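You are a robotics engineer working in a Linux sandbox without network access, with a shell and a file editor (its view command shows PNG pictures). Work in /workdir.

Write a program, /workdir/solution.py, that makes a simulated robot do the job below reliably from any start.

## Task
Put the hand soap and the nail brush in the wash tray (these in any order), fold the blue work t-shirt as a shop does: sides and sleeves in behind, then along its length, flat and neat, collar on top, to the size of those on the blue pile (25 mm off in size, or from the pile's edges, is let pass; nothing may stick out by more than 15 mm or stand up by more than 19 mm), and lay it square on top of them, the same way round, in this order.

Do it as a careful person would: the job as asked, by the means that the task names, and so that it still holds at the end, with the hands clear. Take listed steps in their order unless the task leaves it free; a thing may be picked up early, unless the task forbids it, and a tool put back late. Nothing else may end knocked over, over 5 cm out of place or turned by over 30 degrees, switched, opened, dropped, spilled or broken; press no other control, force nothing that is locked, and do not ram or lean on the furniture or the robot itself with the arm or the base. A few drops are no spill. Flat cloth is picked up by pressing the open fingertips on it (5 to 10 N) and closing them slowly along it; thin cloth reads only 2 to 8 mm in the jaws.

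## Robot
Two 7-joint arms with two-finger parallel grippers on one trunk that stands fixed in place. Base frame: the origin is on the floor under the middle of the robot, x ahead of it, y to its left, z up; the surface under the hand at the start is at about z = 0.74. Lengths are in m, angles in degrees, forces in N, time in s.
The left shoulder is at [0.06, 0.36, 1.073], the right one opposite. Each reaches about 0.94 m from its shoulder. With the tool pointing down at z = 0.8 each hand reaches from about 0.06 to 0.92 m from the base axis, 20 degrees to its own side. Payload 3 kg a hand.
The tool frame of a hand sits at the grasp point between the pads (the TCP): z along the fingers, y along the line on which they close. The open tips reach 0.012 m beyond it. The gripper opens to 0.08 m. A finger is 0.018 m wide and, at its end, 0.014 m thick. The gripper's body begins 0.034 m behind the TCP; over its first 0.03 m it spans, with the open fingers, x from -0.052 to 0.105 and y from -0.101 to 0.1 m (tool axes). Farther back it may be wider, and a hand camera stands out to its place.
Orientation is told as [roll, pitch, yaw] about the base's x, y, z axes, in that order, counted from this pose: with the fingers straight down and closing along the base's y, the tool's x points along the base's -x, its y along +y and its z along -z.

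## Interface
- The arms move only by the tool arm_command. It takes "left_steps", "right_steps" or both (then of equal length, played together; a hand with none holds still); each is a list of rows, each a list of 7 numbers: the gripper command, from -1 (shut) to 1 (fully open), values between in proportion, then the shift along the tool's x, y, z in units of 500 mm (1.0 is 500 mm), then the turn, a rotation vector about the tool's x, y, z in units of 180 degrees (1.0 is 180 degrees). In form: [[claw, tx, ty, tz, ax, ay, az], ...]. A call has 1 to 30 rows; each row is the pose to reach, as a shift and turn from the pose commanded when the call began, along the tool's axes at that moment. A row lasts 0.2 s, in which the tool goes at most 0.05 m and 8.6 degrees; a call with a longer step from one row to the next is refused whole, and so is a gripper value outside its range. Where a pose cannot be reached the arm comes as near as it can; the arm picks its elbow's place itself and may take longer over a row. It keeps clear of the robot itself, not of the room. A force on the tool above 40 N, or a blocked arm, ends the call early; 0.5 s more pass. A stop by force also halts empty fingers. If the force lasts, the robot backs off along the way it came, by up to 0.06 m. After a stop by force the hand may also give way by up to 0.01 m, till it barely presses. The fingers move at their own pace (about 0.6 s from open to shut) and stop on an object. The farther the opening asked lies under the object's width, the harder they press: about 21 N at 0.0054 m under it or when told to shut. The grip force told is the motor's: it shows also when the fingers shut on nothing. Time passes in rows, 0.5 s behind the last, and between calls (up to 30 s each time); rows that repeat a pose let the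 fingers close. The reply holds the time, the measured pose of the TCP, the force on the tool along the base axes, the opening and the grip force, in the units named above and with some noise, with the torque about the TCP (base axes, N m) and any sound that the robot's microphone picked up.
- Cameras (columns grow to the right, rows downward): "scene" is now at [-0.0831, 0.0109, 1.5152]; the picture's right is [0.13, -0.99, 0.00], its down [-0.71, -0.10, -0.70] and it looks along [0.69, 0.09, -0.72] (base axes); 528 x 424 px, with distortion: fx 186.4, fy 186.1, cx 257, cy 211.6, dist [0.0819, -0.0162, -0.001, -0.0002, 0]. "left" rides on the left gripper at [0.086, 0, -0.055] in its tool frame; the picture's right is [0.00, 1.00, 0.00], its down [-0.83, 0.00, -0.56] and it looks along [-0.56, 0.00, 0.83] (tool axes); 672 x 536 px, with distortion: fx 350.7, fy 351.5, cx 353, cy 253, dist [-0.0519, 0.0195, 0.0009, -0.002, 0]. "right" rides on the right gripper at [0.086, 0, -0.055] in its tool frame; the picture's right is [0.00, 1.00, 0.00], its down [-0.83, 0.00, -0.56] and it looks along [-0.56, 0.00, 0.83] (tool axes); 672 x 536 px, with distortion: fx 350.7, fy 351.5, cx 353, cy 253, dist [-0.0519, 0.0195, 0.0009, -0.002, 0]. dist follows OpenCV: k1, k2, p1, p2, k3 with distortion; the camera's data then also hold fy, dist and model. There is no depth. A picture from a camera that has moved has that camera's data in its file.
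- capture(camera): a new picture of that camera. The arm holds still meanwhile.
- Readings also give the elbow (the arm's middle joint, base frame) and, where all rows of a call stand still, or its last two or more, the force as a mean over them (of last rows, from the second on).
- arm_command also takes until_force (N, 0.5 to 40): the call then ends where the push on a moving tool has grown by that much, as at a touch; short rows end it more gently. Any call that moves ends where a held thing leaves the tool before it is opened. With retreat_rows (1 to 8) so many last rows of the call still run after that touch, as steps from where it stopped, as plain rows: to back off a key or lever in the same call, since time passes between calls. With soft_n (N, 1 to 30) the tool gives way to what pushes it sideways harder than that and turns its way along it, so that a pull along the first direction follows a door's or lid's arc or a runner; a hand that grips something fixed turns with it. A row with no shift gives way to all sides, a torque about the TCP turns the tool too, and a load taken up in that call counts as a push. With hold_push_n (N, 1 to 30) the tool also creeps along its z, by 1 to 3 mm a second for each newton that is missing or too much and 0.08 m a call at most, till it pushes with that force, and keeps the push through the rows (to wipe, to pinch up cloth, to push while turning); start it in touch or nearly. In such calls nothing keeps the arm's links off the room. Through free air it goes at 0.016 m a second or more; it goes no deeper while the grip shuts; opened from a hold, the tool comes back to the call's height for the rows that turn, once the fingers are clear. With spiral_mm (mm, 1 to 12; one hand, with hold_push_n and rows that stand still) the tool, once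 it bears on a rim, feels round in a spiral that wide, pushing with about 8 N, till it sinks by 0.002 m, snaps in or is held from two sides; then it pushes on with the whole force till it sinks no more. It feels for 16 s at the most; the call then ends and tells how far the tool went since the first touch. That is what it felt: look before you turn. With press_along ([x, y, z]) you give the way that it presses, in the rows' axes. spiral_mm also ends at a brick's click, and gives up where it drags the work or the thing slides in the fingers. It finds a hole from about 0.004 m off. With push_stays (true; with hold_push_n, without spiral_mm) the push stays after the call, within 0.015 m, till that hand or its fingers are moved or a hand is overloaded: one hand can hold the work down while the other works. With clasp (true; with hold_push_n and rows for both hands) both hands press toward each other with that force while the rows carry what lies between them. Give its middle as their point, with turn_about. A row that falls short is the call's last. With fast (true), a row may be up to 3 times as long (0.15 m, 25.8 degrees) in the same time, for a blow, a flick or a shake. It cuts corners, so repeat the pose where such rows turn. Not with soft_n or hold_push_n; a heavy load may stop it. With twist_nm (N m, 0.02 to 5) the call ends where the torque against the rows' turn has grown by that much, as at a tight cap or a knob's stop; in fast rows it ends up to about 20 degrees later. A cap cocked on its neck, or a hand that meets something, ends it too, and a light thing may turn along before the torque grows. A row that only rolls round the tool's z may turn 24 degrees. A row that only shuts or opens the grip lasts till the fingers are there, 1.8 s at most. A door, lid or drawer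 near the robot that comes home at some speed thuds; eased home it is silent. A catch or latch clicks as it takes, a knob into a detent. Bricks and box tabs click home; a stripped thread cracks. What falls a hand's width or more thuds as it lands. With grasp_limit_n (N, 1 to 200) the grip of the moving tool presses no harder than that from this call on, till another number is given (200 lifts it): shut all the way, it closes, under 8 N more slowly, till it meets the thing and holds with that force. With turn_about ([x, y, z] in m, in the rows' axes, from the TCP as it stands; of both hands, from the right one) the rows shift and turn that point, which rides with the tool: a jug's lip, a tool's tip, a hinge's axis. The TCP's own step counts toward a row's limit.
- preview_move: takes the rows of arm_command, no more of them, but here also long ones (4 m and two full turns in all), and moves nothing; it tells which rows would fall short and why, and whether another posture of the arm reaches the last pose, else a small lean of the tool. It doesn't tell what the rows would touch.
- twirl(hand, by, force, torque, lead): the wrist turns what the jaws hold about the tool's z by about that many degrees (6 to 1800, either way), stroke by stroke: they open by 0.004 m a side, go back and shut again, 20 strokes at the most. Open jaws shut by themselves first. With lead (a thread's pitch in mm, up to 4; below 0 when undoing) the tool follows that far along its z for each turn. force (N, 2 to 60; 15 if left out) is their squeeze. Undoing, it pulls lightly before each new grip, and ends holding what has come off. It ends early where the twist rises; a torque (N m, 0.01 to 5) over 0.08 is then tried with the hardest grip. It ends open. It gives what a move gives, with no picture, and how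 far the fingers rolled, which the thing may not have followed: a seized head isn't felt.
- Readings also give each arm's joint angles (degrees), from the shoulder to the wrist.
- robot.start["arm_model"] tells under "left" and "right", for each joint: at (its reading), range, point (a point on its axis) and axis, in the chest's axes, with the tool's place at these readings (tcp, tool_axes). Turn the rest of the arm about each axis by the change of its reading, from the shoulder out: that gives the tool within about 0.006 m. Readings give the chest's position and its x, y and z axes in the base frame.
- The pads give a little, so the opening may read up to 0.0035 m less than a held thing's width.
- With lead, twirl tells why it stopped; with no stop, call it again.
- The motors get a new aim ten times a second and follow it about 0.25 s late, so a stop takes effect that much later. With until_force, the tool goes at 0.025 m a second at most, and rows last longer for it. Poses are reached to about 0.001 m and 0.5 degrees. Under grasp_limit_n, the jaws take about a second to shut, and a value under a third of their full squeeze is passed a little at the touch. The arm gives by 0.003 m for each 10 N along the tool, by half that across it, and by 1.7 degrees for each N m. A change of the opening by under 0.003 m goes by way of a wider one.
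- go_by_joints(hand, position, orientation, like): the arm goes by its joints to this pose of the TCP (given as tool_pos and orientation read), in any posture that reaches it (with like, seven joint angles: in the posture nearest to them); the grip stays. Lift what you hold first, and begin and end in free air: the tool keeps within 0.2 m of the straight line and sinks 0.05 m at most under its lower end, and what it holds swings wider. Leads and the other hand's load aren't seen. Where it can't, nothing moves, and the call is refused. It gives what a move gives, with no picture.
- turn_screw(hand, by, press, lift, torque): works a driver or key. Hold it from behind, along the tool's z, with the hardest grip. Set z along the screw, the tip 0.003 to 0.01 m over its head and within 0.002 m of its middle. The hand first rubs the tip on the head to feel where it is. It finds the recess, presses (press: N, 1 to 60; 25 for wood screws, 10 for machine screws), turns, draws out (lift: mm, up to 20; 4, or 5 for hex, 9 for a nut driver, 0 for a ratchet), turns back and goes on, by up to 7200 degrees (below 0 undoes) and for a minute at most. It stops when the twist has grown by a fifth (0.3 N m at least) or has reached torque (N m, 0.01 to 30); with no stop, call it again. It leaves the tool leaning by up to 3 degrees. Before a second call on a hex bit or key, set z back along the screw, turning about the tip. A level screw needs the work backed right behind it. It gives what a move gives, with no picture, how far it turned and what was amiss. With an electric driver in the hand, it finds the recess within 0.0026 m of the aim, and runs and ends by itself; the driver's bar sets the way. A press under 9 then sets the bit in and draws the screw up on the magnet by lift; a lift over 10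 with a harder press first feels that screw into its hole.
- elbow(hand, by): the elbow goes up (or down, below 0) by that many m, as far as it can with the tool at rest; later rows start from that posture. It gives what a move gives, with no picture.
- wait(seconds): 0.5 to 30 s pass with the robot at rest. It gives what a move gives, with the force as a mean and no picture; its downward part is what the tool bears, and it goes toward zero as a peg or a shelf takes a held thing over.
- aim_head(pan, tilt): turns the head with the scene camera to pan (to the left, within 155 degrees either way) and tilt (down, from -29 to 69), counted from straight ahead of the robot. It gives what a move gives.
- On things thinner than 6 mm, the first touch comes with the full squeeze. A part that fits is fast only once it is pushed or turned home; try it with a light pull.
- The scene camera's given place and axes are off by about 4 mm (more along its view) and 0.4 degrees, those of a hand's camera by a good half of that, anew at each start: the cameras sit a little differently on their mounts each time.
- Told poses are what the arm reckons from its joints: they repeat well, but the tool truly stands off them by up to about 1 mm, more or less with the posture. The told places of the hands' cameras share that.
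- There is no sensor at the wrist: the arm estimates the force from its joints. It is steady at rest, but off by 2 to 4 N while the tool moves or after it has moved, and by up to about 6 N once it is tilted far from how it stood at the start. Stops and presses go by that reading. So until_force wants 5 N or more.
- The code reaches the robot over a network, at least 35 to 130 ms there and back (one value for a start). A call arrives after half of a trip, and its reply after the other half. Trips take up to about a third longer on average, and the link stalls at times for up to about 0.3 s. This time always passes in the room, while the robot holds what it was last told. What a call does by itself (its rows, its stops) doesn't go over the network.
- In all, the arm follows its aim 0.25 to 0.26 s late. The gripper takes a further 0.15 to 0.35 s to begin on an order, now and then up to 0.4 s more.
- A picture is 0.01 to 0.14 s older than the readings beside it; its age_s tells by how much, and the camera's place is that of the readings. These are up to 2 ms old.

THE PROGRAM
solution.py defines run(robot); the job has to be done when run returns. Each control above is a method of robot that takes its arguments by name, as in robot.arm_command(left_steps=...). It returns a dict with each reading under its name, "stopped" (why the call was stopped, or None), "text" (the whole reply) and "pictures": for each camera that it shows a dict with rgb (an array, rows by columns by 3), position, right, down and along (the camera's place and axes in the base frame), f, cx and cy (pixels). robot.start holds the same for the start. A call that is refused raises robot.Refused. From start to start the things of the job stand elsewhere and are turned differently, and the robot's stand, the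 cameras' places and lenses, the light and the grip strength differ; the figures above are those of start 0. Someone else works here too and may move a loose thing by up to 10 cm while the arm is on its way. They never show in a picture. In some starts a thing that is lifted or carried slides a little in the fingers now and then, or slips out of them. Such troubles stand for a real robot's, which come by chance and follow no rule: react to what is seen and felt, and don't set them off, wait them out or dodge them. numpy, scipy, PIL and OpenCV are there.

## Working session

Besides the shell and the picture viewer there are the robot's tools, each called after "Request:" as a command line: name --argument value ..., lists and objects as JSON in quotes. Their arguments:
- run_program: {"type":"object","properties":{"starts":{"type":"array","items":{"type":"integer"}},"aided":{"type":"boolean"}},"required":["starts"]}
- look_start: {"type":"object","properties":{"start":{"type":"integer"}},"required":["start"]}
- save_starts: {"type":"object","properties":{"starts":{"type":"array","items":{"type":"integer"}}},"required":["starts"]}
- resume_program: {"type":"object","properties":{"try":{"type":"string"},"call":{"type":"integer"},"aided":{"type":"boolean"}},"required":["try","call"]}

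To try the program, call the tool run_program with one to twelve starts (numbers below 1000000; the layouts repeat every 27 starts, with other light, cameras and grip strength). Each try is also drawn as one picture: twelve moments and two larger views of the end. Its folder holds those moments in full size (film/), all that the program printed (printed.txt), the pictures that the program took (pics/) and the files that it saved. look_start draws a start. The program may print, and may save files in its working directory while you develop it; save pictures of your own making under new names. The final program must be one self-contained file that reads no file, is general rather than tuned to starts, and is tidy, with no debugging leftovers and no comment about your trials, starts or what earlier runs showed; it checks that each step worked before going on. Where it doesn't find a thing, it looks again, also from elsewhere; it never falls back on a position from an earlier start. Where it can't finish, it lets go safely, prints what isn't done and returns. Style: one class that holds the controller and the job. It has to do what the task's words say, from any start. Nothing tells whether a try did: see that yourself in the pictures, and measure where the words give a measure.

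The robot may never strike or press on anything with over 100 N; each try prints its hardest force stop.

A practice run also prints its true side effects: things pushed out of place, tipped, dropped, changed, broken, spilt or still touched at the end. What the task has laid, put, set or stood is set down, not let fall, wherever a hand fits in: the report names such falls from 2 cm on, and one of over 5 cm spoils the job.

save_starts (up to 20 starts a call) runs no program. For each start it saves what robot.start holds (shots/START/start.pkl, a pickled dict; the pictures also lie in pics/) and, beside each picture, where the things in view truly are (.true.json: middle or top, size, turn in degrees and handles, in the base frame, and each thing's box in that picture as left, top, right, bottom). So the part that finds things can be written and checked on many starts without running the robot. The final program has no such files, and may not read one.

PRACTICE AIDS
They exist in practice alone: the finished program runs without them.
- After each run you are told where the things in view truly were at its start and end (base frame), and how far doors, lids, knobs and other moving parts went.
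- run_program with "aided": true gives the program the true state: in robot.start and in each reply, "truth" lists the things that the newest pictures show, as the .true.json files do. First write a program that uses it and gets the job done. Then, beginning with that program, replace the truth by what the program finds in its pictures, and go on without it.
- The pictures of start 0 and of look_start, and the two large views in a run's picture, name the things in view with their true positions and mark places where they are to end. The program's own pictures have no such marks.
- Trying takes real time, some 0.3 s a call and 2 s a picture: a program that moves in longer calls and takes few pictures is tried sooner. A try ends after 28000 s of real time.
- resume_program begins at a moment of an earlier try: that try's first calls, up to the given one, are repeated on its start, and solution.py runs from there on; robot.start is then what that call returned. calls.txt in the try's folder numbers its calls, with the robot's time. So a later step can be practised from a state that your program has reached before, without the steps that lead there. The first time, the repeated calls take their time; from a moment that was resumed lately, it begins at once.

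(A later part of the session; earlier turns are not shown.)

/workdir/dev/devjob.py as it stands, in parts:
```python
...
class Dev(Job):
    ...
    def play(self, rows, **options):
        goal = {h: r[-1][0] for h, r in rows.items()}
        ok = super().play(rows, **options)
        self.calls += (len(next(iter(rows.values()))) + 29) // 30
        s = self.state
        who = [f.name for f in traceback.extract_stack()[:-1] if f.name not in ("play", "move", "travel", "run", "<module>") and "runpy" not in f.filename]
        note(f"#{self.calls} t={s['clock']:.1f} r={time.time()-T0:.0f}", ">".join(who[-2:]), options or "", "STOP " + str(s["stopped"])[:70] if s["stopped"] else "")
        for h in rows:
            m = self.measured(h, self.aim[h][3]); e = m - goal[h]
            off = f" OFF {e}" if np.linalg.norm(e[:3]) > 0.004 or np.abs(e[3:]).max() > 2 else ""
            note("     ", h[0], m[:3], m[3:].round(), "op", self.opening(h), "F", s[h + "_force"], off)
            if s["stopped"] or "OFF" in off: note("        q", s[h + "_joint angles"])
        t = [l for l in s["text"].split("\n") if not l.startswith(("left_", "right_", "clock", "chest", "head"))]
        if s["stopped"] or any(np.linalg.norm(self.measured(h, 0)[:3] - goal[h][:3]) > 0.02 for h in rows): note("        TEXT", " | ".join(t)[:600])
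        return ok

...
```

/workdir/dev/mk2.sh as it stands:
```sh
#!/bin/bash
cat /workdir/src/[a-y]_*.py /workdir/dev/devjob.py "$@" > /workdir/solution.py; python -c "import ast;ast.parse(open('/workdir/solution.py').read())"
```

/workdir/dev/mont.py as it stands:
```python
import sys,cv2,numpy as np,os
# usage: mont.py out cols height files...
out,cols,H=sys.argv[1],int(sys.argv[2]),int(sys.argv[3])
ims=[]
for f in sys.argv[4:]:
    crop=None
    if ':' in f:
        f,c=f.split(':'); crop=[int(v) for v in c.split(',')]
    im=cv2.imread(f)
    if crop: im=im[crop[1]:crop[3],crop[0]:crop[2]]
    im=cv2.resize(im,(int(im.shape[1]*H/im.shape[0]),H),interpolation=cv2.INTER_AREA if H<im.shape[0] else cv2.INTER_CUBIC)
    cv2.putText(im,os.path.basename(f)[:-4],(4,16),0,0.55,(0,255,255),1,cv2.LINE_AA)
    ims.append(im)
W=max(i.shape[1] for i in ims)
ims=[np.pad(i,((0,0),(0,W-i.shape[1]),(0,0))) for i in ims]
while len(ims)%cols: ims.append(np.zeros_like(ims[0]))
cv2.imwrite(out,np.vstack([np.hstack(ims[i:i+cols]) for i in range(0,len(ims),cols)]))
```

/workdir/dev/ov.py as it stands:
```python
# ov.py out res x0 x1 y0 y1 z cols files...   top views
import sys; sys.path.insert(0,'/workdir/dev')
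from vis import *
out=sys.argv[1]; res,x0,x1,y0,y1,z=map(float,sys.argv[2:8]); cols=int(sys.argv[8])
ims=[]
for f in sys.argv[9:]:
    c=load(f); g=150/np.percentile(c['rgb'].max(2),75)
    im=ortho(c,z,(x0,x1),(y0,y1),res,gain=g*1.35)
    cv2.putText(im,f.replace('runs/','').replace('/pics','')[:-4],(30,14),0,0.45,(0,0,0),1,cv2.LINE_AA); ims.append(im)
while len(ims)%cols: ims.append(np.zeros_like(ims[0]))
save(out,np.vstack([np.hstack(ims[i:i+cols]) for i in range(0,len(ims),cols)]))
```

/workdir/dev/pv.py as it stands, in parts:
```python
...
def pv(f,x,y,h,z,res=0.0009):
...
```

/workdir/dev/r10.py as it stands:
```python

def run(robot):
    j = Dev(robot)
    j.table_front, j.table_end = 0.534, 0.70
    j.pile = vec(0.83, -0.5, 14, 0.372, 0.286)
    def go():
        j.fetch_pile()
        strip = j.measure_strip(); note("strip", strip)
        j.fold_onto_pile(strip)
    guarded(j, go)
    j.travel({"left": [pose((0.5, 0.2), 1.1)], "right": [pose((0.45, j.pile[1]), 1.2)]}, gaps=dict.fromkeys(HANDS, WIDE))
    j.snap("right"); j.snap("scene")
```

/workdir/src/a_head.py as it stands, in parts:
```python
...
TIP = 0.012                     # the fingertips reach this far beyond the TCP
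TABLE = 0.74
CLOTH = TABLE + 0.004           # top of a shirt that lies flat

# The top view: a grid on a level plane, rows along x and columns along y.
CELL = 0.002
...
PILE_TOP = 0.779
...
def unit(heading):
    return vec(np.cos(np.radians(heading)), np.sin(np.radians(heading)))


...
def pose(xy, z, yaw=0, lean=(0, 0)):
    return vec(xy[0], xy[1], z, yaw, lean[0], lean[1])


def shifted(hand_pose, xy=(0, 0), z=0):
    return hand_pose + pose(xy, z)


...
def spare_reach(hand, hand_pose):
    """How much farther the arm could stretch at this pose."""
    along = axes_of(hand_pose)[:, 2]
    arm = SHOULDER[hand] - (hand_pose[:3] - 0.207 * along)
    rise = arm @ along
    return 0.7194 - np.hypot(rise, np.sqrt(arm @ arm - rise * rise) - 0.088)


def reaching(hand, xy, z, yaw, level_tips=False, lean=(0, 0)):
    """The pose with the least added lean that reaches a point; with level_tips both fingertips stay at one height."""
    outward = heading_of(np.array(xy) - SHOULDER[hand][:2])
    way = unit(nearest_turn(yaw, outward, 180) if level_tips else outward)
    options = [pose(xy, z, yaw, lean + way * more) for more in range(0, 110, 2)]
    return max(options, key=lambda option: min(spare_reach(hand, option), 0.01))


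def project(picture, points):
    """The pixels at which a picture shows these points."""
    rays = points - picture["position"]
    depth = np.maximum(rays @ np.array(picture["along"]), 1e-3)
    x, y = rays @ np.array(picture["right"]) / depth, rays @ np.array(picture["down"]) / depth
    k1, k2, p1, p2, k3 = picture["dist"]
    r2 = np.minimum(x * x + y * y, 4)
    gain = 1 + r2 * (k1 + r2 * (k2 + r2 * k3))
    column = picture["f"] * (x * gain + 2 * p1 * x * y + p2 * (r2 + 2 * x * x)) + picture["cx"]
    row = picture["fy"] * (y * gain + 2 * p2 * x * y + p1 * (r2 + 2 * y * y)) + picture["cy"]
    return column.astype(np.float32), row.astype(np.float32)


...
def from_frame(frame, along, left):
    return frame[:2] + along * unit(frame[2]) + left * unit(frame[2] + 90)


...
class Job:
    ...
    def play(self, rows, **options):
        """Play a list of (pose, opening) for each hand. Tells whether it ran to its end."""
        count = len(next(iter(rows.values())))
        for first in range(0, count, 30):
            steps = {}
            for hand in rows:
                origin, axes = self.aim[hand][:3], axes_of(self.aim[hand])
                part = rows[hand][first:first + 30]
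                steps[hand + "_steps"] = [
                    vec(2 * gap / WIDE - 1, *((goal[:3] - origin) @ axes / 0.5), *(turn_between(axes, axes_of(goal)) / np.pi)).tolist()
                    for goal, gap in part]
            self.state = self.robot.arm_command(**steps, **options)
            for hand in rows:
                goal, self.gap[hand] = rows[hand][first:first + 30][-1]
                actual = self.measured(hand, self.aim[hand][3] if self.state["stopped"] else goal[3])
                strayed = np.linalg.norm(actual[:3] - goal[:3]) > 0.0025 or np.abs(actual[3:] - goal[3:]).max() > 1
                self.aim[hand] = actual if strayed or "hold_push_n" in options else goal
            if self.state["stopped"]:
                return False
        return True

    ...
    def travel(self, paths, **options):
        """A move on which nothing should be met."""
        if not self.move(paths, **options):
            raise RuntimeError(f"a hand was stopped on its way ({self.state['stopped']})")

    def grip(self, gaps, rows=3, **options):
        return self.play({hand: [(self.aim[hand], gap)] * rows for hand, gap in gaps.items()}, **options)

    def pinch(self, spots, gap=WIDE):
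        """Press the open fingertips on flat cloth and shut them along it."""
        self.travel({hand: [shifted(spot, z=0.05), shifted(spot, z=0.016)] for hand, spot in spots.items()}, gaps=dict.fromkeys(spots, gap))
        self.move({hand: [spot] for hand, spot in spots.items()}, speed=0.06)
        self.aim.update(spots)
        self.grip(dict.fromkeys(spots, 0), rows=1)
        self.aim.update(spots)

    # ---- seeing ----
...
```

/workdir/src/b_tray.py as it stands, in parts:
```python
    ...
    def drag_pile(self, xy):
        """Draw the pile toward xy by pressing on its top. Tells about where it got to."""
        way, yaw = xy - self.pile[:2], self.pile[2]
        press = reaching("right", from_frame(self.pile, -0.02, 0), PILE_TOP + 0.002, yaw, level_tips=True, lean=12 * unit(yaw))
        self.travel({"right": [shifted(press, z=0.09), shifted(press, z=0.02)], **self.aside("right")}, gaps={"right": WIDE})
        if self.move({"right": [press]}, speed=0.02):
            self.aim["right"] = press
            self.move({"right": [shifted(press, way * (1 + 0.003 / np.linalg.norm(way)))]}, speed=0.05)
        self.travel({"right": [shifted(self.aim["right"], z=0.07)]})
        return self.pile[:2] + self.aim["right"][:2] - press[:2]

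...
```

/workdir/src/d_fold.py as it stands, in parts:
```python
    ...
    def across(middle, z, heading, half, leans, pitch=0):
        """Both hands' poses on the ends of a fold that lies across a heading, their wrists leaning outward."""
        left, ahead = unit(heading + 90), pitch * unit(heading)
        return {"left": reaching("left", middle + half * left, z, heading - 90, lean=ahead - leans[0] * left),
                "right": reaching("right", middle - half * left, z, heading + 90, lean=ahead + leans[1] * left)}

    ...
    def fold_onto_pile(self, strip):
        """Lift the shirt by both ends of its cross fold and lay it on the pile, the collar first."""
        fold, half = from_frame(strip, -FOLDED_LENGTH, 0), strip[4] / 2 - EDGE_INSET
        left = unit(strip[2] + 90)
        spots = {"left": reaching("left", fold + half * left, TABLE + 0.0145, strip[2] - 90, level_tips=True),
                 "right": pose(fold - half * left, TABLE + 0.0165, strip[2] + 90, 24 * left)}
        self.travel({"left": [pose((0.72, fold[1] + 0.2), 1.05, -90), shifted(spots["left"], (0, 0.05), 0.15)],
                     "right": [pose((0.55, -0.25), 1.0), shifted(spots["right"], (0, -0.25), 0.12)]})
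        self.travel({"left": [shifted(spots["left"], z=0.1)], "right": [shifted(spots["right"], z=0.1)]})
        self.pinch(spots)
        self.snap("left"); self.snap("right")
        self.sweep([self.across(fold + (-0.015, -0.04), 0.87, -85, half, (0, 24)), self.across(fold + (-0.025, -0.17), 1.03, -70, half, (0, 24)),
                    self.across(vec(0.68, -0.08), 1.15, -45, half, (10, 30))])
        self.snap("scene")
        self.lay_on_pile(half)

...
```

```bash
cd /workdir; cut -c1-330 runs/027_start17/log.txt | grep -v "^#.*pic" | sed -n '18,60p'
```

```text
   spot pile [ 0.624 -0.348 19.841  0.346  0.275]
#10 t=184.1 r=51 find_shirt>survey  
      l [0.55  0.2   1.249] [-0. -0.  0.] op 0.0799 F [-0.9, 1.2, -0.2] 
      r [ 0.552 -0.448  1.251] [ 0. -0. -0.] op 0.0797 F [0.1, 0.4, 0.3] 
strip [  0.716  -0.07  -89.702   0.686   0.304]
#13 t=190.3 r=61 go>fold_onto_pile  
      l [0.813 0.337 0.903] [-180.   -0.   -0.] op 0.0799 F [-0.3, 0.2, -0.4] 
      r [0.614 0.037 0.874] [ 0. 24.  0.] op 0.0797 F [-0.6, -0.7, 1.2] 
#14 t=192.8 r=64 go>fold_onto_pile  
      l [0.813 0.286 0.853] [-180.   -0.   -0.] op 0.0799 F [-0.2, 0.3, 0.2] 
      r [0.614 0.286 0.853] [ 0. 24. -0.] op 0.0797 F [-0.7, -1.4, 0.6] 
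#15 t=194.0 r=66 fold_onto_pile>pinch  
      l [0.814 0.287 0.781] [-180.   -0.   -0.] op 0.0799 F [-0.4, -1.2, 0.7]  OFF [-0.    -0.     0.011 -0.098 -0.1   -0.   ]
        q [-4.9, 61.8, 15.8, 66.8, -17.4, 53.8, -166.6]
      r [0.613 0.286 0.804] [ 0. 24.  0.] op 0.0797 F [-0.1, -1.1, 1.5]  OFF [-0.001 -0.001  0.032 -0.02   0.301 -0.101]
        q [55.5, 83.3, -9.8, 26.9, -12.2, 56.4, 60.8]
        TEXT right hand out of reach, approached as far as the arm can: row 3 (row 3: the arm is stretched; short by 0.021 m and 0.0 degrees) | left joints allow a turn about the tool's z of: [50.0, -170.0] | right joints allow a turn about the tool's z of: [60.0, -270.0]
#16 t=195.2 r=72 fold_onto_pile>pinch  
      l [0.814 0.288 0.771] [-180.   -0.   -0.] op 0.0799 F [0.5, -0.5, 0.7]  OFF [-0.    -0.     0.017 -0.098 -0.1   -0.   ]
        q [-4.8, 62.9, 15.7, 66.2, -17.5, 53.2, -166.6]
      r [0.613 0.285 0.796] [ 0. 24.  0.] op 0.0797 F [1.7, -2.2, 1.7]  OFF [-0.002 -0.002  0.039 -0.02   0.301 -0.101]
        q [55.6, 84.1, -10.3, 26.7, -11.7, 55.8, 60.9]
        TEXT right hand out of reach, approached as far as the arm can: row 3 (row 3: the arm is stretched; short by 0.01 m and 0.0 degrees) | left joints allow a turn about the tool's z of: [50.0, -160.0] | right joints allow a turn about the tool's z of: [60.0, -270.0]
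#17 t=197.2 r=85 pinch>grip  
      l [0.814 0.288 0.771] [-180.   -0.   -0.] op 0.0 F [0.1, 0.0, -0.7]  OFF [-0.    -0.     0.016 -0.098 -0.1   -0.   ]
        q [-4.8, 62.9, 15.7, 66.3, -17.5, 53.2, -166.6]
      r [0.613 0.285 0.795] [ 0. 24.  0.] op 0.0 F [-0.2, -0.9, 2.6]  OFF [-0.001 -0.002  0.039  0.102  0.1    0.043]
        q [55.5, 84.1, -10.4, 26.7, -11.2, 55.7, 60.6]
        TEXT left joints allow a turn about the tool's z of: [50.0, -160.0] | right joints allow a turn about the tool's z of: [60.0, -270.0]
#20 t=201.4 r=93 fold_onto_pile>sweep  
      l [ 0.75  -0.009  1.167] [-135.    5.  -14.] op 0.0 F [1.1, 0.4, -0.3]  OFF [-0.001  0.001  0.017 -0.106 -0.069  0.011]
        q [16.2, 46.1, 21.7, 40.8, -6.3, 83.7, -105.0]
      r [ 0.608 -0.153  1.189] [45. 21. 21.] op 0.0 F [0.6, -1.1, -0.9]  OFF [-0.001 -0.002  0.039  0.2   -0.074  0.074]
        q [31.4, -10.0, -12.5, 121.5, 16.2, 42.2, -36.1]
        TEXT left joints allow a turn about the tool's z of: [110.0, -230.0] | right joints allow a turn about the tool's z of: [160.0, -220.0]
Traceback (most recent call last):
  File "solution.py", line 763, in guarded
    step()
    ~~~~^^
  File "solution.py", line 774, in go
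    j.fold_onto_pile(strip)
    ~~~~~~~~~~~~~~~~^^^^^^^
  File "solution.py", line 684, in fold_onto_pile
```

```bash
cd /workdir; cat src/a_head.py > tmp/h.py; python - <<'EOF'
import sys; sys.path.insert(0,'/workdir/tmp')
from h import *
for x,y in ((0.614,0.287),(0.60,0.287),(0.60,0.26),(0.60,0.24),(0.59,0.24),(0.60,0.2)):
    print(x,y,[round(spare_reach("right",pose((x,y),0.757,yaw,l*unit(yaw))),3) for yaw in (0,12) for l in (24,30,36,42)])
for x,y in ((0.77,0.24),(0.79,0.26)):
    print(x,y,[round(spare_reach("left",pose((x,y),0.755,0,(-l,0))),3) for l in (0,8,16,24)])
EOF
```

```text
0.614 0.287 [np.float64(-0.01), np.float64(-0.002), np.float64(0.004), np.float64(0.008), np.float64(0.0), np.float64(0.009), np.float64(0.016), np.float64(0.022)]
0.6 0.287 [np.float64(-0.001), np.float64(0.006), np.float64(0.011), np.float64(0.016), np.float64(0.009), np.float64(0.017), np.float64(0.024), np.float64(0.03)]
0.6 0.26 [np.float64(0.02), np.float64(0.027), np.float64(0.033), np.float64(0.037), np.float64(0.029), np.float64(0.038), np.float64(0.045), np.float64(0.05)]
0.6 0.24 [np.float64(0.035), np.float64(0.043), np.float64(0.048), np.float64(0.053), np.float64(0.045), np.float64(0.053), np.float64(0.06), np.float64(0.066)]
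0.59 0.24 [np.float64(0.041), np.float64(0.048), np.float64(0.054), np.float64(0.058), np.float64(0.051), np.float64(0.059), np.float64(0.066), np.float64(0.071)]
0.6 0.2 [np.float64(0.066), np.float64(0.073), np.float64(0.079), np.float64(0.083), np.float64(0.074), np.float64(0.083), np.float64(0.09), np.float64(0.095)]
0.77 0.24 [np.float64(0.078), np.float64(0.05), np.float64(0.021), np.float64(-0.009)]
0.79 0.26 [np.float64(0.061), np.float64(0.034), np.float64(0.004), np.float64(-0.026)]
```

```bash
cd /workdir; python - <<'EOF'
s=open('src/a_head.py').read()
s=s.replace('''def project(picture, points):''','''def tips_at(hand, xy, z, yaw, lean=0):
    """The pose that puts both fingertips at a height, leaning along the yaw by at least so much."""
    place = reaching(hand, xy, z + TIP, yaw, level_tips=True, lean=lean * unit(yaw))
    slant = np.radians(np.hypot(*place[4:]))
    return shifted(place, z=TIP * (np.cos(slant) - 1) + FINGER / 2 * np.sin(slant))


def project(picture, points):''')
s=s.replace("TABLE = 0.74\n","FINGER = 0.018                  # a finger's width\nTABLE = 0.74\n")
s=s.replace("CLOTH = TABLE + 0.004           # top of a shirt that lies flat\n","CLOTH = TABLE + 0.004           # top of a shirt that lies flat\nPRESSED = TABLE + 0.0022        # fingertips aimed at this height press on it with 5 to 7 N\n")
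s=s.replace('''                strayed = np.linalg.norm(actual[:3] - goal[:3]) > 0.0025 or np.abs(actual[3:] - goal[3:]).max() > 1
                self.aim[hand] = actual if strayed or "hold_push_n" in options else goal
''','''                strayed = np.linalg.norm(actual[:3] - goal[:3]) > 0.015 or np.abs(actual[3:] - goal[3:]).max() > 4
                self.aim[hand] = actual if strayed or self.state["stopped"] or "out of reach" in self.state["text"] else goal
''')
s=s.replace('''        self.aim.update(spots)
        self.grip(dict.fromkeys(spots, 0), rows=1)
        self.aim.update(spots)
''','''        self.grip(dict.fromkeys(spots, 0), rows=1)
''')
open('src/a_head.py','w').write(s)
s=open('src/b_tray.py').read()
s=s.replace('''            self.aim["right"] = press\n''','')
s=s.replace('''press = reaching("right", from_frame(self.pile, -0.02, 0), PILE_TOP + 0.002, yaw, level_tips=True, lean=12 * unit(yaw))''','''press = tips_at("right", from_frame(self.pile, -0.02, 0), PILE_TOP - 0.0115, yaw, lean=12)''')
open('src/b_tray.py','w').write(s)
s=open('src/d_fold.py').read()
a=s.index('        spots = {"left"'); b=s.index('        self.travel({"left": [pose((0.72')
s=s[:a]+'''        spots = {"left": tips_at("left", fold + half * left, PRESSED, strip[2] - 90, 10),
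                 "right": tips_at("right", fold - half * left, PRESSED, strip[2] + 90 + 8, 24)}
'''+s[b:]
s=s.replace("half, (0, 24)), self.across(fold + (-0.025, -0.17), 1.03, -70, half, (0, 24))","half, (10, 26)), self.across(fold + (-0.025, -0.17), 1.03, -70, half, (10, 24))")
open('src/d_fold.py','w').write(s)
s=open('dev/devjob.py').read()
s=s.replace('''if s["stopped"] or any(''','''if s["stopped"] or "out of reach" in s["text"] or any(''')
open('dev/devjob.py','w').write(s)
EOF
dev/mk2.sh dev/r10.py
```

```text
(no output)
```

Request:
resume_program --try "013_start17" --call 61 --aided true

```text
start 17: the program ran to its end; ended at 227 s after 35 calls; force stops 0; side effects: shop pile was pushed out of place; wash tray was pushed out of place; picture: runs/028_start17/film.png
truly, at the start (base frame, m): hand soap middle [0.587, -0.104, 0.752], turned -91.0 degrees; wash tray top [0.695, 0.33, 0.744], turned -90.0 degrees; nail brush middle [0.609, -0.202, 0.753], turned -60.0 degrees; blue work t-shirt middle [0.768, -0.025, 0.764], its own corners (two of the hem, then the upper outer ends) [[0.737, 0.15, 0.75], [0.764, 0.064, 0.741], [0.823, 0.102, 0.741], [0.798, 0.021, 0.784]], the middle of its top edge [0.762, 0.011, 0.776], 22% lying open; wash tray middle [0.695, 0.33, 0.751], turned -90.0 degrees
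truly, at the end (base frame, m): hand soap middle [0.722, 0.639, 0.756], turned -90.0 degrees; wash tray top [0.694, 0.642, 0.744], turned -90.0 degrees; nail brush middle [0.655, 0.639, 0.757], turned -90.0 degrees; blue work t-shirt middle [0.628, -0.357, 0.792], its own corners (two of the hem, then the upper outer ends) [[0.745, -0.198, 0.791], [0.809, -0.457, 0.766], [0.733, -0.368, 0.784], [0.657, -0.312, 0.788]], the middle of its top edge [0.781, -0.282, 0.781], 31% lying open
```

```bash
cd /workdir; cut -c1-230 runs/028_start17/log.txt | sed -n '17,200p' | grep -v "  q "; P=runs/028_start17/pics; ls $P/*.png | xargs -n1 basename | tr '\n' ' '
cat > dev/fv.py <<'EOF'
# fv.py rundir : final view + scene crops
import sys,glob,re; sys.path.insert(0,'/workdir/dev')
from pv import *
d=sys.argv[1]; log=open(d+'/log.txt').read()
t=re.findall(r'true pile \[([\d.-]+), ([\d.-]+), [\d.]+\] ([\d.-]+)',log)[-1]; t=list(map(float,t))
R=sorted(glob.glob(d+'/pics/*_right.png'))[-1]; S=sorted(glob.glob(d+'/pics/*_scene.png'))[-5:]
a=pv(R,*t,0.79,0.00065)[:,:,::-1]; H=a.shape[0]
ims=[cv2.resize(np.clip(cv2.imread(f)[80:290,240:450]*1.35,0,255).astype(np.uint8),(H//2,H//2),interpolation=cv2.INTER_CUBIC) for f in S]
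ims=(ims+[np.zeros_like(ims[0])]*6)[:6]
cv2.imwrite('/workdir/tmp/a.png',np.hstack([a[:H//2*2],np.vstack([np.hstack(ims[:3]),np.hstack(ims[3:])])]))
EOF
python dev/fv.py runs/028_start17
```

```text
      r [ 0.42  -0.346  1.25 ] [-0.  0. -0.] op 0.0797 F [-0.2, -0.4, 0.2] 
#9 pic right {'own_corners': [[0.86, 0.601, 0.742], [0.597, 0.602, 0.742], [0.749, 0.078, 0.741], [0.675, 0.095, 0.755]], 'neck': [0.731, -0.051, 0.742], 'top_z': 0.776}
   spot pile [ 0.631 -0.347 18.435  0.348  0.275]
#10 t=184.1 r=44 find_shirt>survey  
      l [0.55 0.2  1.25] [-0. -0.  0.] op 0.0799 F [-1.0, 1.3, -0.5] 
      r [ 0.551 -0.45   1.25 ] [-0.  0.  0.] op 0.0797 F [-0.4, 0.2, 0.3] 
#11 pic left {'own_corners': [[0.86, 0.601, 0.742], [0.597, 0.602, 0.742], [0.749, 0.078, 0.741], [0.675, 0.095, 0.755]], 'neck': [0.731, -0.051, 0.742], 'top_z': 0.776}
#12 pic right {'own_corners': [[0.86, 0.601, 0.742], [0.597, 0.602, 0.742], [0.749, 0.078, 0.741], [0.675, 0.095, 0.755]], 'neck': [0.731, -0.051, 0.742], 'top_z': 0.776}
strip [  0.716  -0.072 -89.708   0.686   0.304]
#14 t=191.7 r=55 go>fold_onto_pile  
      l [0.813 0.334 0.904] [-180.   -8.    0.] op 0.0799 F [-1.2, -1.2, -1.5] 
      r [0.615 0.035 0.878] [ 8. 34.  5.] op 0.0797 F [-0.1, -1.2, 1.6] 
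#15 t=194.1 r=57 go>fold_onto_pile  
      l [0.812 0.285 0.854] [-180.   -8.    0.] op 0.0799 F [-0.4, -0.6, -0.7] 
      r [0.614 0.285 0.858] [ 8. 34.  5.] op 0.0797 F [-0.2, -1.8, 1.3] 
#16 t=195.5 r=62 fold_onto_pile>pinch  
      l [0.811 0.284 0.769] [-180.   -8.    0.] op 0.0799 F [-0.2, 0.1, -0.8] 
      r [0.615 0.286 0.774] [ 8. 34.  5.] op 0.0797 F [0.4, -2.6, 1.4] 
#17 t=196.7 r=73 fold_onto_pile>pinch  
      l [0.813 0.284 0.757] [-180.   -8.    0.] op 0.0799 F [-3.2, -0.3, 6.4] 
      r [0.615 0.286 0.76 ] [ 8. 34.  5.] op 0.0797 F [-1.0, -3.9, 2.7] 
#18 t=202.3 r=183 pinch>grip  
      l [0.813 0.284 0.758] [-180.   -8.   -0.] op 0.0079 F [-1.1, -2.3, 5.6] 
      r [0.615 0.285 0.759] [ 8. 34.  5.] op 0.0081 F [1.2, -1.5, 4.4] 
#19 pic left {'own_corners': [[0.865, 0.573, 0.742], [0.6, 0.571, 0.742], [0.748, 0.107, 0.741], [0.673, 0.13, 0.754]], 'neck': [0.73, -0.016, 0.742], 'top_z': 0.777}
#20 pic right {'own_corners': [[0.865, 0.573, 0.742], [0.6, 0.571, 0.742], [0.748, 0.107, 0.741], [0.673, 0.13, 0.754]], 'neck': [0.73, -0.016, 0.742], 'top_z': 0.777}
#21 t=206.5 r=302 fold_onto_pile>sweep  
      l [ 0.749 -0.01   1.149] [-135.    5.  -14.] op 0.0076 F [1.6, 1.3, -2.1] 
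      r [ 0.61 -0.15  1.15] [45. 21. 21.] op 0.0077 F [1.0, 1.2, 1.0] 
#22 pic scene {'own_corners': [[0.766, 0.003, 0.822], [0.59, -0.144, 0.848], [0.657, -0.105, 0.91], [0.679, -0.065, 0.941]], 'neck': [0.711, -0.092, 0.832], 'top_z': 1.169}
      true pile [0.649, -0.342, 0.769] 19.0
#23 t=211.1 r=403 lay_on_pile>sweep  
      l [ 0.786 -0.191  1.147] [-72.  31. -46.] op 0.0074 F [0.9, -3.0, -3.0] 
      r [ 0.852 -0.379  1.149] [108.  13.  14.] op 0.0076 F [-0.5, 1.5, 0.4] 
#24 pic scene {'own_corners': [[0.807, -0.217, 0.833], [0.866, -0.431, 0.853], [0.843, -0.335, 0.905], [0.793, -0.275, 0.955]], 'neck': [0.867, -0.271, 0.85], 'top_z': 1.173}
      true pile [0.649, -0.342, 0.769] 19.0
#25 t=214.4 r=441 lay_on_pile>sweep  
      l [ 0.618 -0.246  0.979] [-72.  23. -24.] op 0.0074 F [0.2, -0.3, -0.9] 
      r [ 0.686 -0.433  0.979] [108.   8.  24.] op 0.0076 F [1.0, -1.9, 0.4] 
#26 pic scene {'own_corners': [[0.788, -0.199, 0.78], [0.81, -0.451, 0.765], [0.751, -0.366, 0.784], [0.688, -0.306, 0.798]], 'neck': [0.816, -0.267, 0.779], 'top_z': 1.0}
      true pile [0.649, -0.342, 0.769] 19.0
#27 t=219.7 r=526 lay_on_pile>sweep  
      l [ 0.456 -0.298  0.81 ] [-72.  52. -14.] op 0.0072 F [1.4, -0.8, 1.3]  OFF [-0.005 -0.     0.001 -0.06  -0.519 -0.143]
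      r [ 0.525 -0.487  0.808] [109.  35.  37.] op 0.0074 F [0.5, -0.8, 1.4] 
#28 pic scene {'own_corners': [[0.744, -0.199, 0.792], [0.808, -0.457, 0.767], [0.733, -0.368, 0.784], [0.657, -0.312, 0.787]], 'neck': [0.781, -0.282, 0.783], 'top_z': 0.827}
      true pile [0.649, -0.342, 0.769] 19.0
#29 pic left {'own_corners': [[0.744, -0.199, 0.792], [0.808, -0.457, 0.767], [0.733, -0.368, 0.784], [0.657, -0.312, 0.787]], 'neck': [0.781, -0.282, 0.783], 'top_z': 0.827}
      true pile [0.649, -0.342, 0.769] 19.0
#30 pic right {'own_corners': [[0.744, -0.199, 0.792], [0.808, -0.457, 0.767], [0.733, -0.368, 0.784], [0.657, -0.312, 0.787]], 'neck': [0.781, -0.282, 0.783], 'top_z': 0.827}
      true pile [0.649, -0.342, 0.769] 19.0
#31 t=220.9 r=546 lay_on_pile>grip  
      l [ 0.456 -0.298  0.81 ] [-72.  52. -14.] op 0.0263 F [0.9, 0.0, 0.4]  OFF [-0.004  0.     0.001 -0.06  -0.519 -0.143]
      r [ 0.525 -0.487  0.808] [109.  35.  37.] op 0.0265 F [2.4, -1.8, -0.2] 
#32 t=222.8 r=562 fold_onto_pile>lay_on_pile  
      l [ 0.421 -0.288  0.903] [-72.  52. -14.] op 0.0263 F [-1.4, -0.6, -0.8]  OFF [-0.005  0.001  0.001 -0.06  -0.519 -0.143]
      r [ 0.501 -0.513  0.902] [109.  35.  37.] op 0.0265 F [1.4, -2.1, -0.1] 
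#33 t=227.2 r=567   
      l [0.499 0.2   1.1  ] [-0. -0. -0.] op 0.0799 F [-1.1, 0.2, -0.4] 
      r [ 0.451 -0.347  1.2  ] [-0.  0.  0.] op 0.0799 F [0.7, -1.8, -0.5] 
#34 pic right {'own_corners': [[0.745, -0.198, 0.791], [0.809, -0.457, 0.766], [0.733, -0.368, 0.784], [0.657, -0.312, 0.788]], 'neck': [0.781, -0.282, 0.781], 'top_z': 0.82}
#35 pic scene {'own_corners': [[0.745, -0.198, 0.791], [0.809, -0.457, 0.766], [0.733, -0.368, 0.784], [0.657, -0.312, 0.788]], 'neck': [0.781, -0.282, 0.781], 'top_z': 0.82}
085_right.png 094_right.png 096_left.png 097_right.png 106_left.png 107_right.png 109_scene.png 111_scene.png 113_scene.png 115_scene.png 116_left.png 117_right.png 121_right.png 122_scene.png 
```

View /workdir/tmp/a.png

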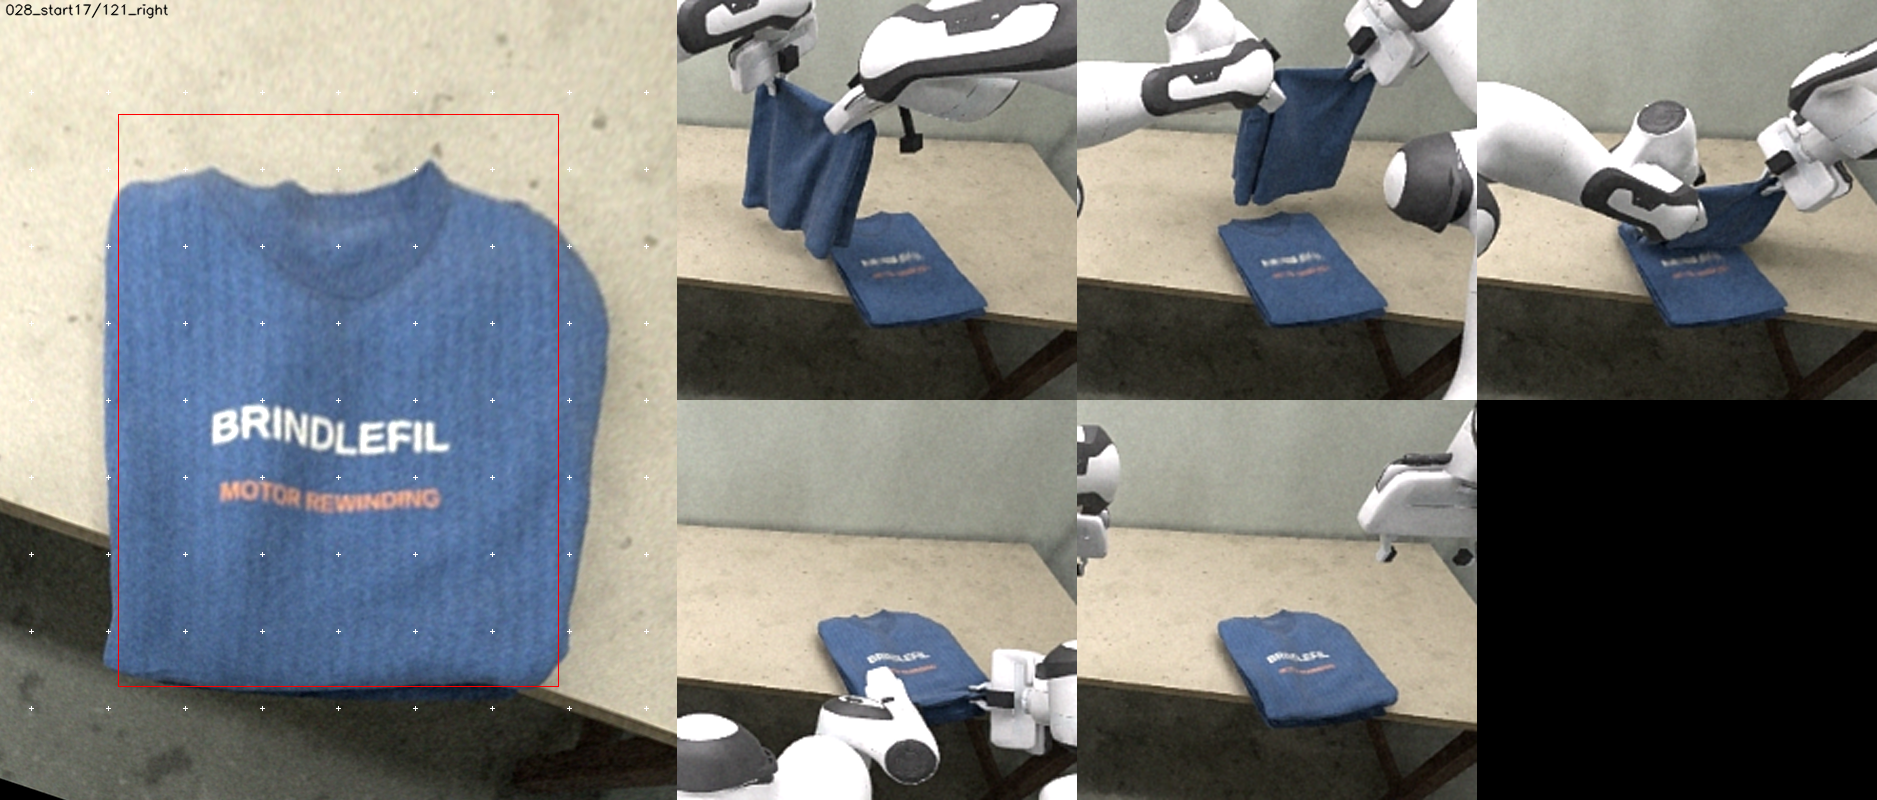

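```bash
cd /workdir
P=runs/028_start17/pics; python dev/mont.py tmp/b.png 3 480 $P/106_left.png $P/107_right.png $P/122_scene.png:280,170,400,266 $P/116_left.png $P/117_right.png $P/121_right.png:150,20,550,340
```

```text
(no output)
```

View /workdir/tmp/b.png

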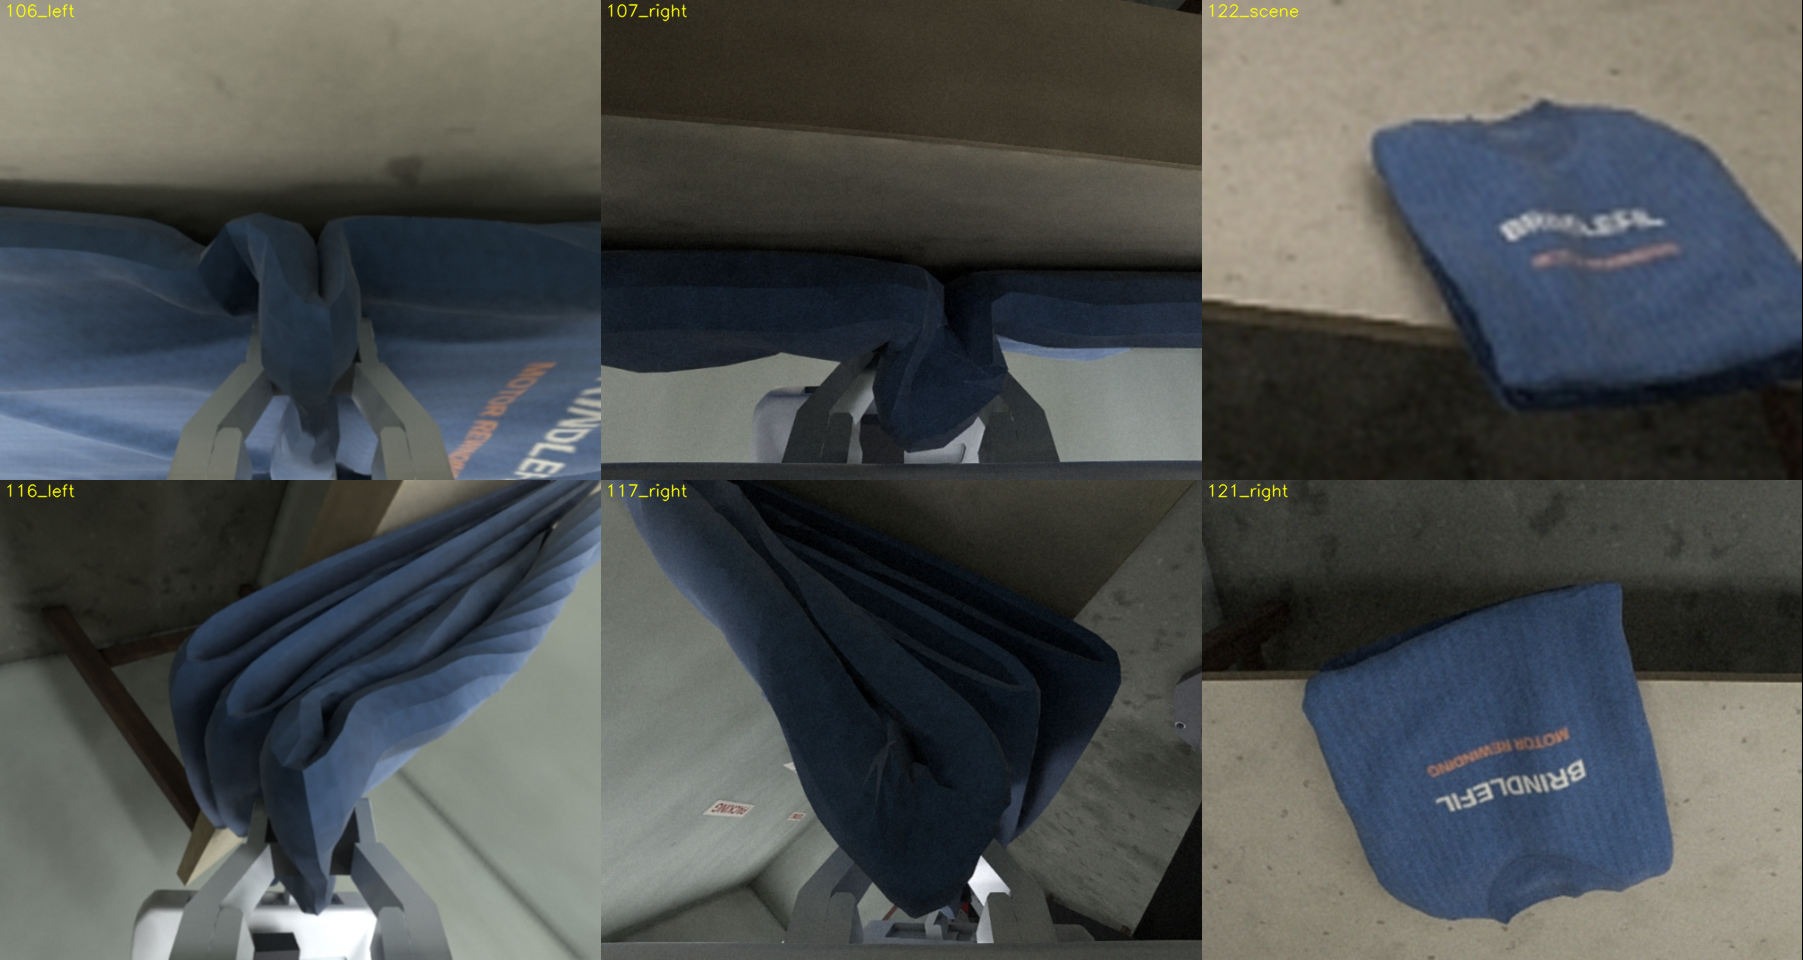

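```bash
cd /workdir; for d in runs/013_start*; do echo $d $(ls $d/pics/*_left.png | tail -3 | xargs -n1 basename); done; grep "pic left" runs/013_start17/log.txt | tail -3 | cut -c1-220; sed -n '/take_sleeve/,$p' runs/013_start17/log.txt | grep -v "  q " | cut -c1-150 | head -90
```

```text
runs/013_start0 067_left.png 080_left.png 097_left.png
runs/013_start11 067_left.png 081_left.png 098_left.png
runs/013_start15 067_left.png 081_left.png 097_left.png
runs/013_start17 051_left.png 065_left.png 082_left.png
runs/013_start25 051_left.png 065_left.png 068_left.png
runs/013_start3 067_left.png 080_left.png 090_left.png
#39 pic left {'own_corners': [[0.74, 0.149, 0.751], [0.764, 0.064, 0.741], [0.823, 0.102, 0.741], [0.786, -0.155, 0.881]], 'neck': [0.763, 0.011, 0.776], 'top_z': 0.901}
#49 pic left {'own_corners': [[0.9, 0.395, 0.752], [0.532, 0.434, 0.66], [0.521, -0.002, 0.466], [0.903, -0.14, 0.749]], 'neck': [0.577, -0.194, 0.742], 'top_z': 0.765}
#62 pic left {'own_corners': [[0.86, 0.601, 0.742], [0.597, 0.602, 0.742], [0.749, 0.078, 0.741], [0.675, 0.095, 0.755]], 'neck': [0.731, -0.051, 0.742], 'top_z': 0.776}
#34 t=69.9 r=105 take_from_heap>take_sleeve  
      r [ 0.79  -0.001  0.788] [208.   5.   3.] op 0.05 F [0.6, -0.4, 1.0] 
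#35 t=87.0 r=351 take_from_heap>take_sleeve  
      r [ 0.79  -0.002  0.788] [208.   5.   3.] op 0.004 F [2.2, 0.0, 0.1] 
#36 t=88.2 r=371 take_from_heap>take_sleeve  
      r [ 0.789 -0.031  0.828] [208.   5.   3.] op 0.004 F [2.1, -1.5, -1.7] 
#37 t=90.2 r=413 guarded>take_from_heap  
      r [ 0.771 -0.158  0.891] [180.  -0.   0.] op 0.004 F [1.5, -1.0, 1.7] 
#38 t=92.4 r=461 take_from_heap>take_hem_corner  
      l [0.738 0.175 0.879] [ 0. -0. -0.] op 0.0799 F [-1.7, 0.2, 0.3] 
#39 pic left {'own_corners': [[0.74, 0.149, 0.751], [0.764, 0.064, 0.741], [0.823, 0.102, 0.741], [0.786, -0.155, 0.881]], 'neck': [0.763, 0.011, 0.77
#40 t=94.5 r=513 take_hem_corner>pinch  
      l [0.746 0.129 0.768] [ 0. -0. -0.] op 0.056 F [0.5, 0.0, 1.9] 
#41 t=95.7 r=533 take_hem_corner>pinch  
      l [0.746 0.128 0.76 ] [-0. -0. -1.] op 0.056 F [-0.1, 0.2, 7.0]  OFF [ 0.    -0.003  0.004 -0.1   -0.001 -0.6  ]
#42 t=103.3 r=677 take_hem_corner>pinch {'hold_push_n': 7} 
      l [0.747 0.127 0.759] [-0. -0. -0.] op 0.0052 F [0.4, -1.4, 7.0] 
#43 t=107.4 r=717 lay_open>lead  
      l [0.547 0.358 1.296] [ 0.  0. -0.] op 0.0049 F [0.2, -4.5, -0.6]  OFF [-0.003 -0.002 -0.004  0.1    0.2   -0.1  ]
      r [ 0.549 -0.159  1.411] [180.  -0.   0.] op 0.0043 F [0.3, 1.0, -0.7] 
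#44 t=111.1 r=744 lay_open>lead  
      l [0.458 0.247 0.98 ] [0. 0. 0.] op 0.005 F [-0.1, -4.0, -0.1] 
      r [ 0.459 -0.288  1.001] [180.   0.   0.] op 0.0038 F [0.6, 0.8, -0.2] 
#45 t=115.1 r=775 lay_open>lead  
      l [0.867 0.407 0.766] [-0.  6.  0.] op 0.005 F [-1.8, -4.4, 0.3] 
      r [ 0.889 -0.128  0.771] [180.  25.   7.] op 0.0038 F [-1.0, 0.9, 2.6]  OFF [ 0.001  0.002  0.005 -0.291  0.055  0.122]
#46 t=117.1 r=789 let_go>grip  
      l [0.868 0.407 0.766] [-0.  6.  0.] op 0.04 F [-0.5, -0.2, -1.0] 
      r [ 0.89  -0.13   0.767] [180.  25.   7.] op 0.0398 F [0.0, -2.5, 2.6]  OFF [ 0.    -0.002 -0.004 -0.1    0.012 -0.044]
#47 t=118.9 r=801 lay_open>let_go  
      l [0.868 0.449 0.855] [-0.  6.  1.] op 0.04 F [-0.1, -0.1, -0.7] 
      r [ 0.889 -0.17   0.857] [180.  25.   7.] op 0.0398 F [0.6, -1.9, -0.8] 
#48 t=124.9 r=806 find_shirt>survey  
      l [0.55  0.169 1.248] [0. 0. 0.] op 0.0799 F [0.1, 0.3, -1.6] 
      r [ 0.55  -0.48   1.251] [ 0. -0. -0.] op 0.0797 F [0.1, -1.6, 1.3] 
#49 pic left {'own_corners': [[0.9, 0.395, 0.752], [0.532, 0.434, 0.66], [0.521, -0.002, 0.466], [0.903, -0.14, 0.749]], 'neck': [0.577, -0.194, 0.742
#50 pic right {'own_corners': [[0.9, 0.395, 0.752], [0.532, 0.434, 0.66], [0.521, -0.002, 0.466], [0.903, -0.14, 0.749]], 'neck': [0.577, -0.194, 0.74
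#51 t=128.6 r=811 guarded>fold_sides  
      l [0.812 0.389 0.904] [-10.  -0.  -0.] op 0.0799 F [-0.7, -1.2, 0.7] 
      r [ 0.705 -0.19   0.906] [80. -0. -0.] op 0.0797 F [0.6, -0.3, 1.1] 
#52 t=130.4 r=814 fold_sides>pinch  
      l [0.812 0.388 0.766] [-11.  -0.  -0.] op 0.045 F [-0.5, 0.5, 0.6] 
      r [ 0.705 -0.191  0.768] [79. -0. -0.] op 0.0446 F [-0.8, -2.1, 1.4] 
#53 t=131.6 r=819 fold_sides>pinch  
      l [0.812 0.388 0.755] [-11.  -0.  -0.] op 0.045 F [-0.2, -0.7, 0.3] 
      r [ 0.705 -0.191  0.756] [79. -0. -0.] op 0.0446 F [1.0, -1.1, 1.8] 
#54 t=139.8 r=882 fold_sides>pinch {'hold_push_n': 7} 
      l [0.813 0.387 0.754] [-10.   0.  -0.] op 0.0072 F [1.1, -0.5, 6.4] 
      r [ 0.706 -0.19   0.754] [80. -0.  0.] op 0.0034 F [1.6, -0.5, 6.1] 
#55 t=143.7 r=919 fold_sides>lead  
      l [0.757 0.535 1.268] [-0. 12.  3.] op 0.0032 F [-1.2, -1.0, -0.9]  OFF [-0.    -0.002 -0.004 -0.378 -0.101  0.116]
      r [ 0.755 -0.038  1.268] [90. 20.  9.] op 0.0034 F [-0.2, -1.5, -1.8]  OFF [-0.002  0.002 -0.004  0.076  0.143 -0.473]
#56 t=145.5 r=933 fold_sides>tighten {'until_force': 5} 
      l [0.757 0.566 1.268] [-0. 12.  3.] op 0.0032 F [-1.4, -2.3, -1.4] 
      r [ 0.755 -0.068  1.266] [90. 20.  9.] op 0.0034 F [-0.4, 2.3, -0.4] 
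#57 t=149.1 r=964 fold_sides>lead  
      l [0.517 0.59  1.027] [ 0. -0.  0.] op 0.0032 F [0.1, -1.2, -0.8] 
      r [ 0.517 -0.04   1.028] [90.  0.  0.] op 0.0034 F [0.5, 0.1, 0.5] 
#58 t=153.3 r=1006 fold_sides>lead  
      l [0.842 0.591 0.762] [0. 7. 3.] op 0.0032 F [-1.8, -2.1, 0.6] 
      r [ 0.841 -0.038  0.762] [90. 18.  8.] op 0.0032 F [1.4, -0.9, 1.1] 
#59 t=154.9 r=1019 let_go>grip  
      l [0.843 0.591 0.763] [0. 8. 2.] op 0.0344 F [-0.1, -0.5, 0.4] 
      r [ 0.842 -0.038  0.764] [90. 18.  8.] op 0.034 F [2.6, -1.9, 4.1] 
#60 t=157.2 r=1033 fold_sides>let_go  
      l [0.847 0.631 0.853] [0. 8. 2.] op 0.0344 F [-2.0, -1.1, -0.2] 
      r [ 0.847 -0.078  0.852] [90. 18.  8.] op 0.0344 F [1.2, 0.9, 1.5] 
#61 t=161.2 r=1036 survey  
      l [0.551 0.25  1.25 ] [0. 0. 0.] op 0.0799 F [0.4, -0.4, -1.7] 
      r [ 0.551 -0.401  1.249] [ 0. -0.  0.] op 0.0797 F [0.4, -1.6, -0.5] 
#62 pic left {'own_corners': [[0.86, 0.601, 0.742], [0.597, 0.602, 0.742], [0.749, 0.078, 0.741], [0.675, 0.095, 0.755]], 'neck': [0.731, -0.051, 0.74
#63 pic right {'own_corners': [[0.86, 0.601, 0.742], [0.597, 0.602, 0.742], [0.749, 0.078, 0.741], [0.675, 0.095, 0.755]], 'neck': [0.731, -0.051, 0.7
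```

```bash
cd /workdir; python dev/ov.py tmp/a.png 0.0012 0.48 1.0 -0.32 0.6 0.744 2 runs/013_start17/pics/065_left.png runs/013_start0/pics/080_left.png runs/013_start11/pics/081_left.png runs/013_start15/pics/081_left.png runs/013_start25/pics/065_left.png runs/013_start3/pics/080_left.png
```

```text
(no output)
```

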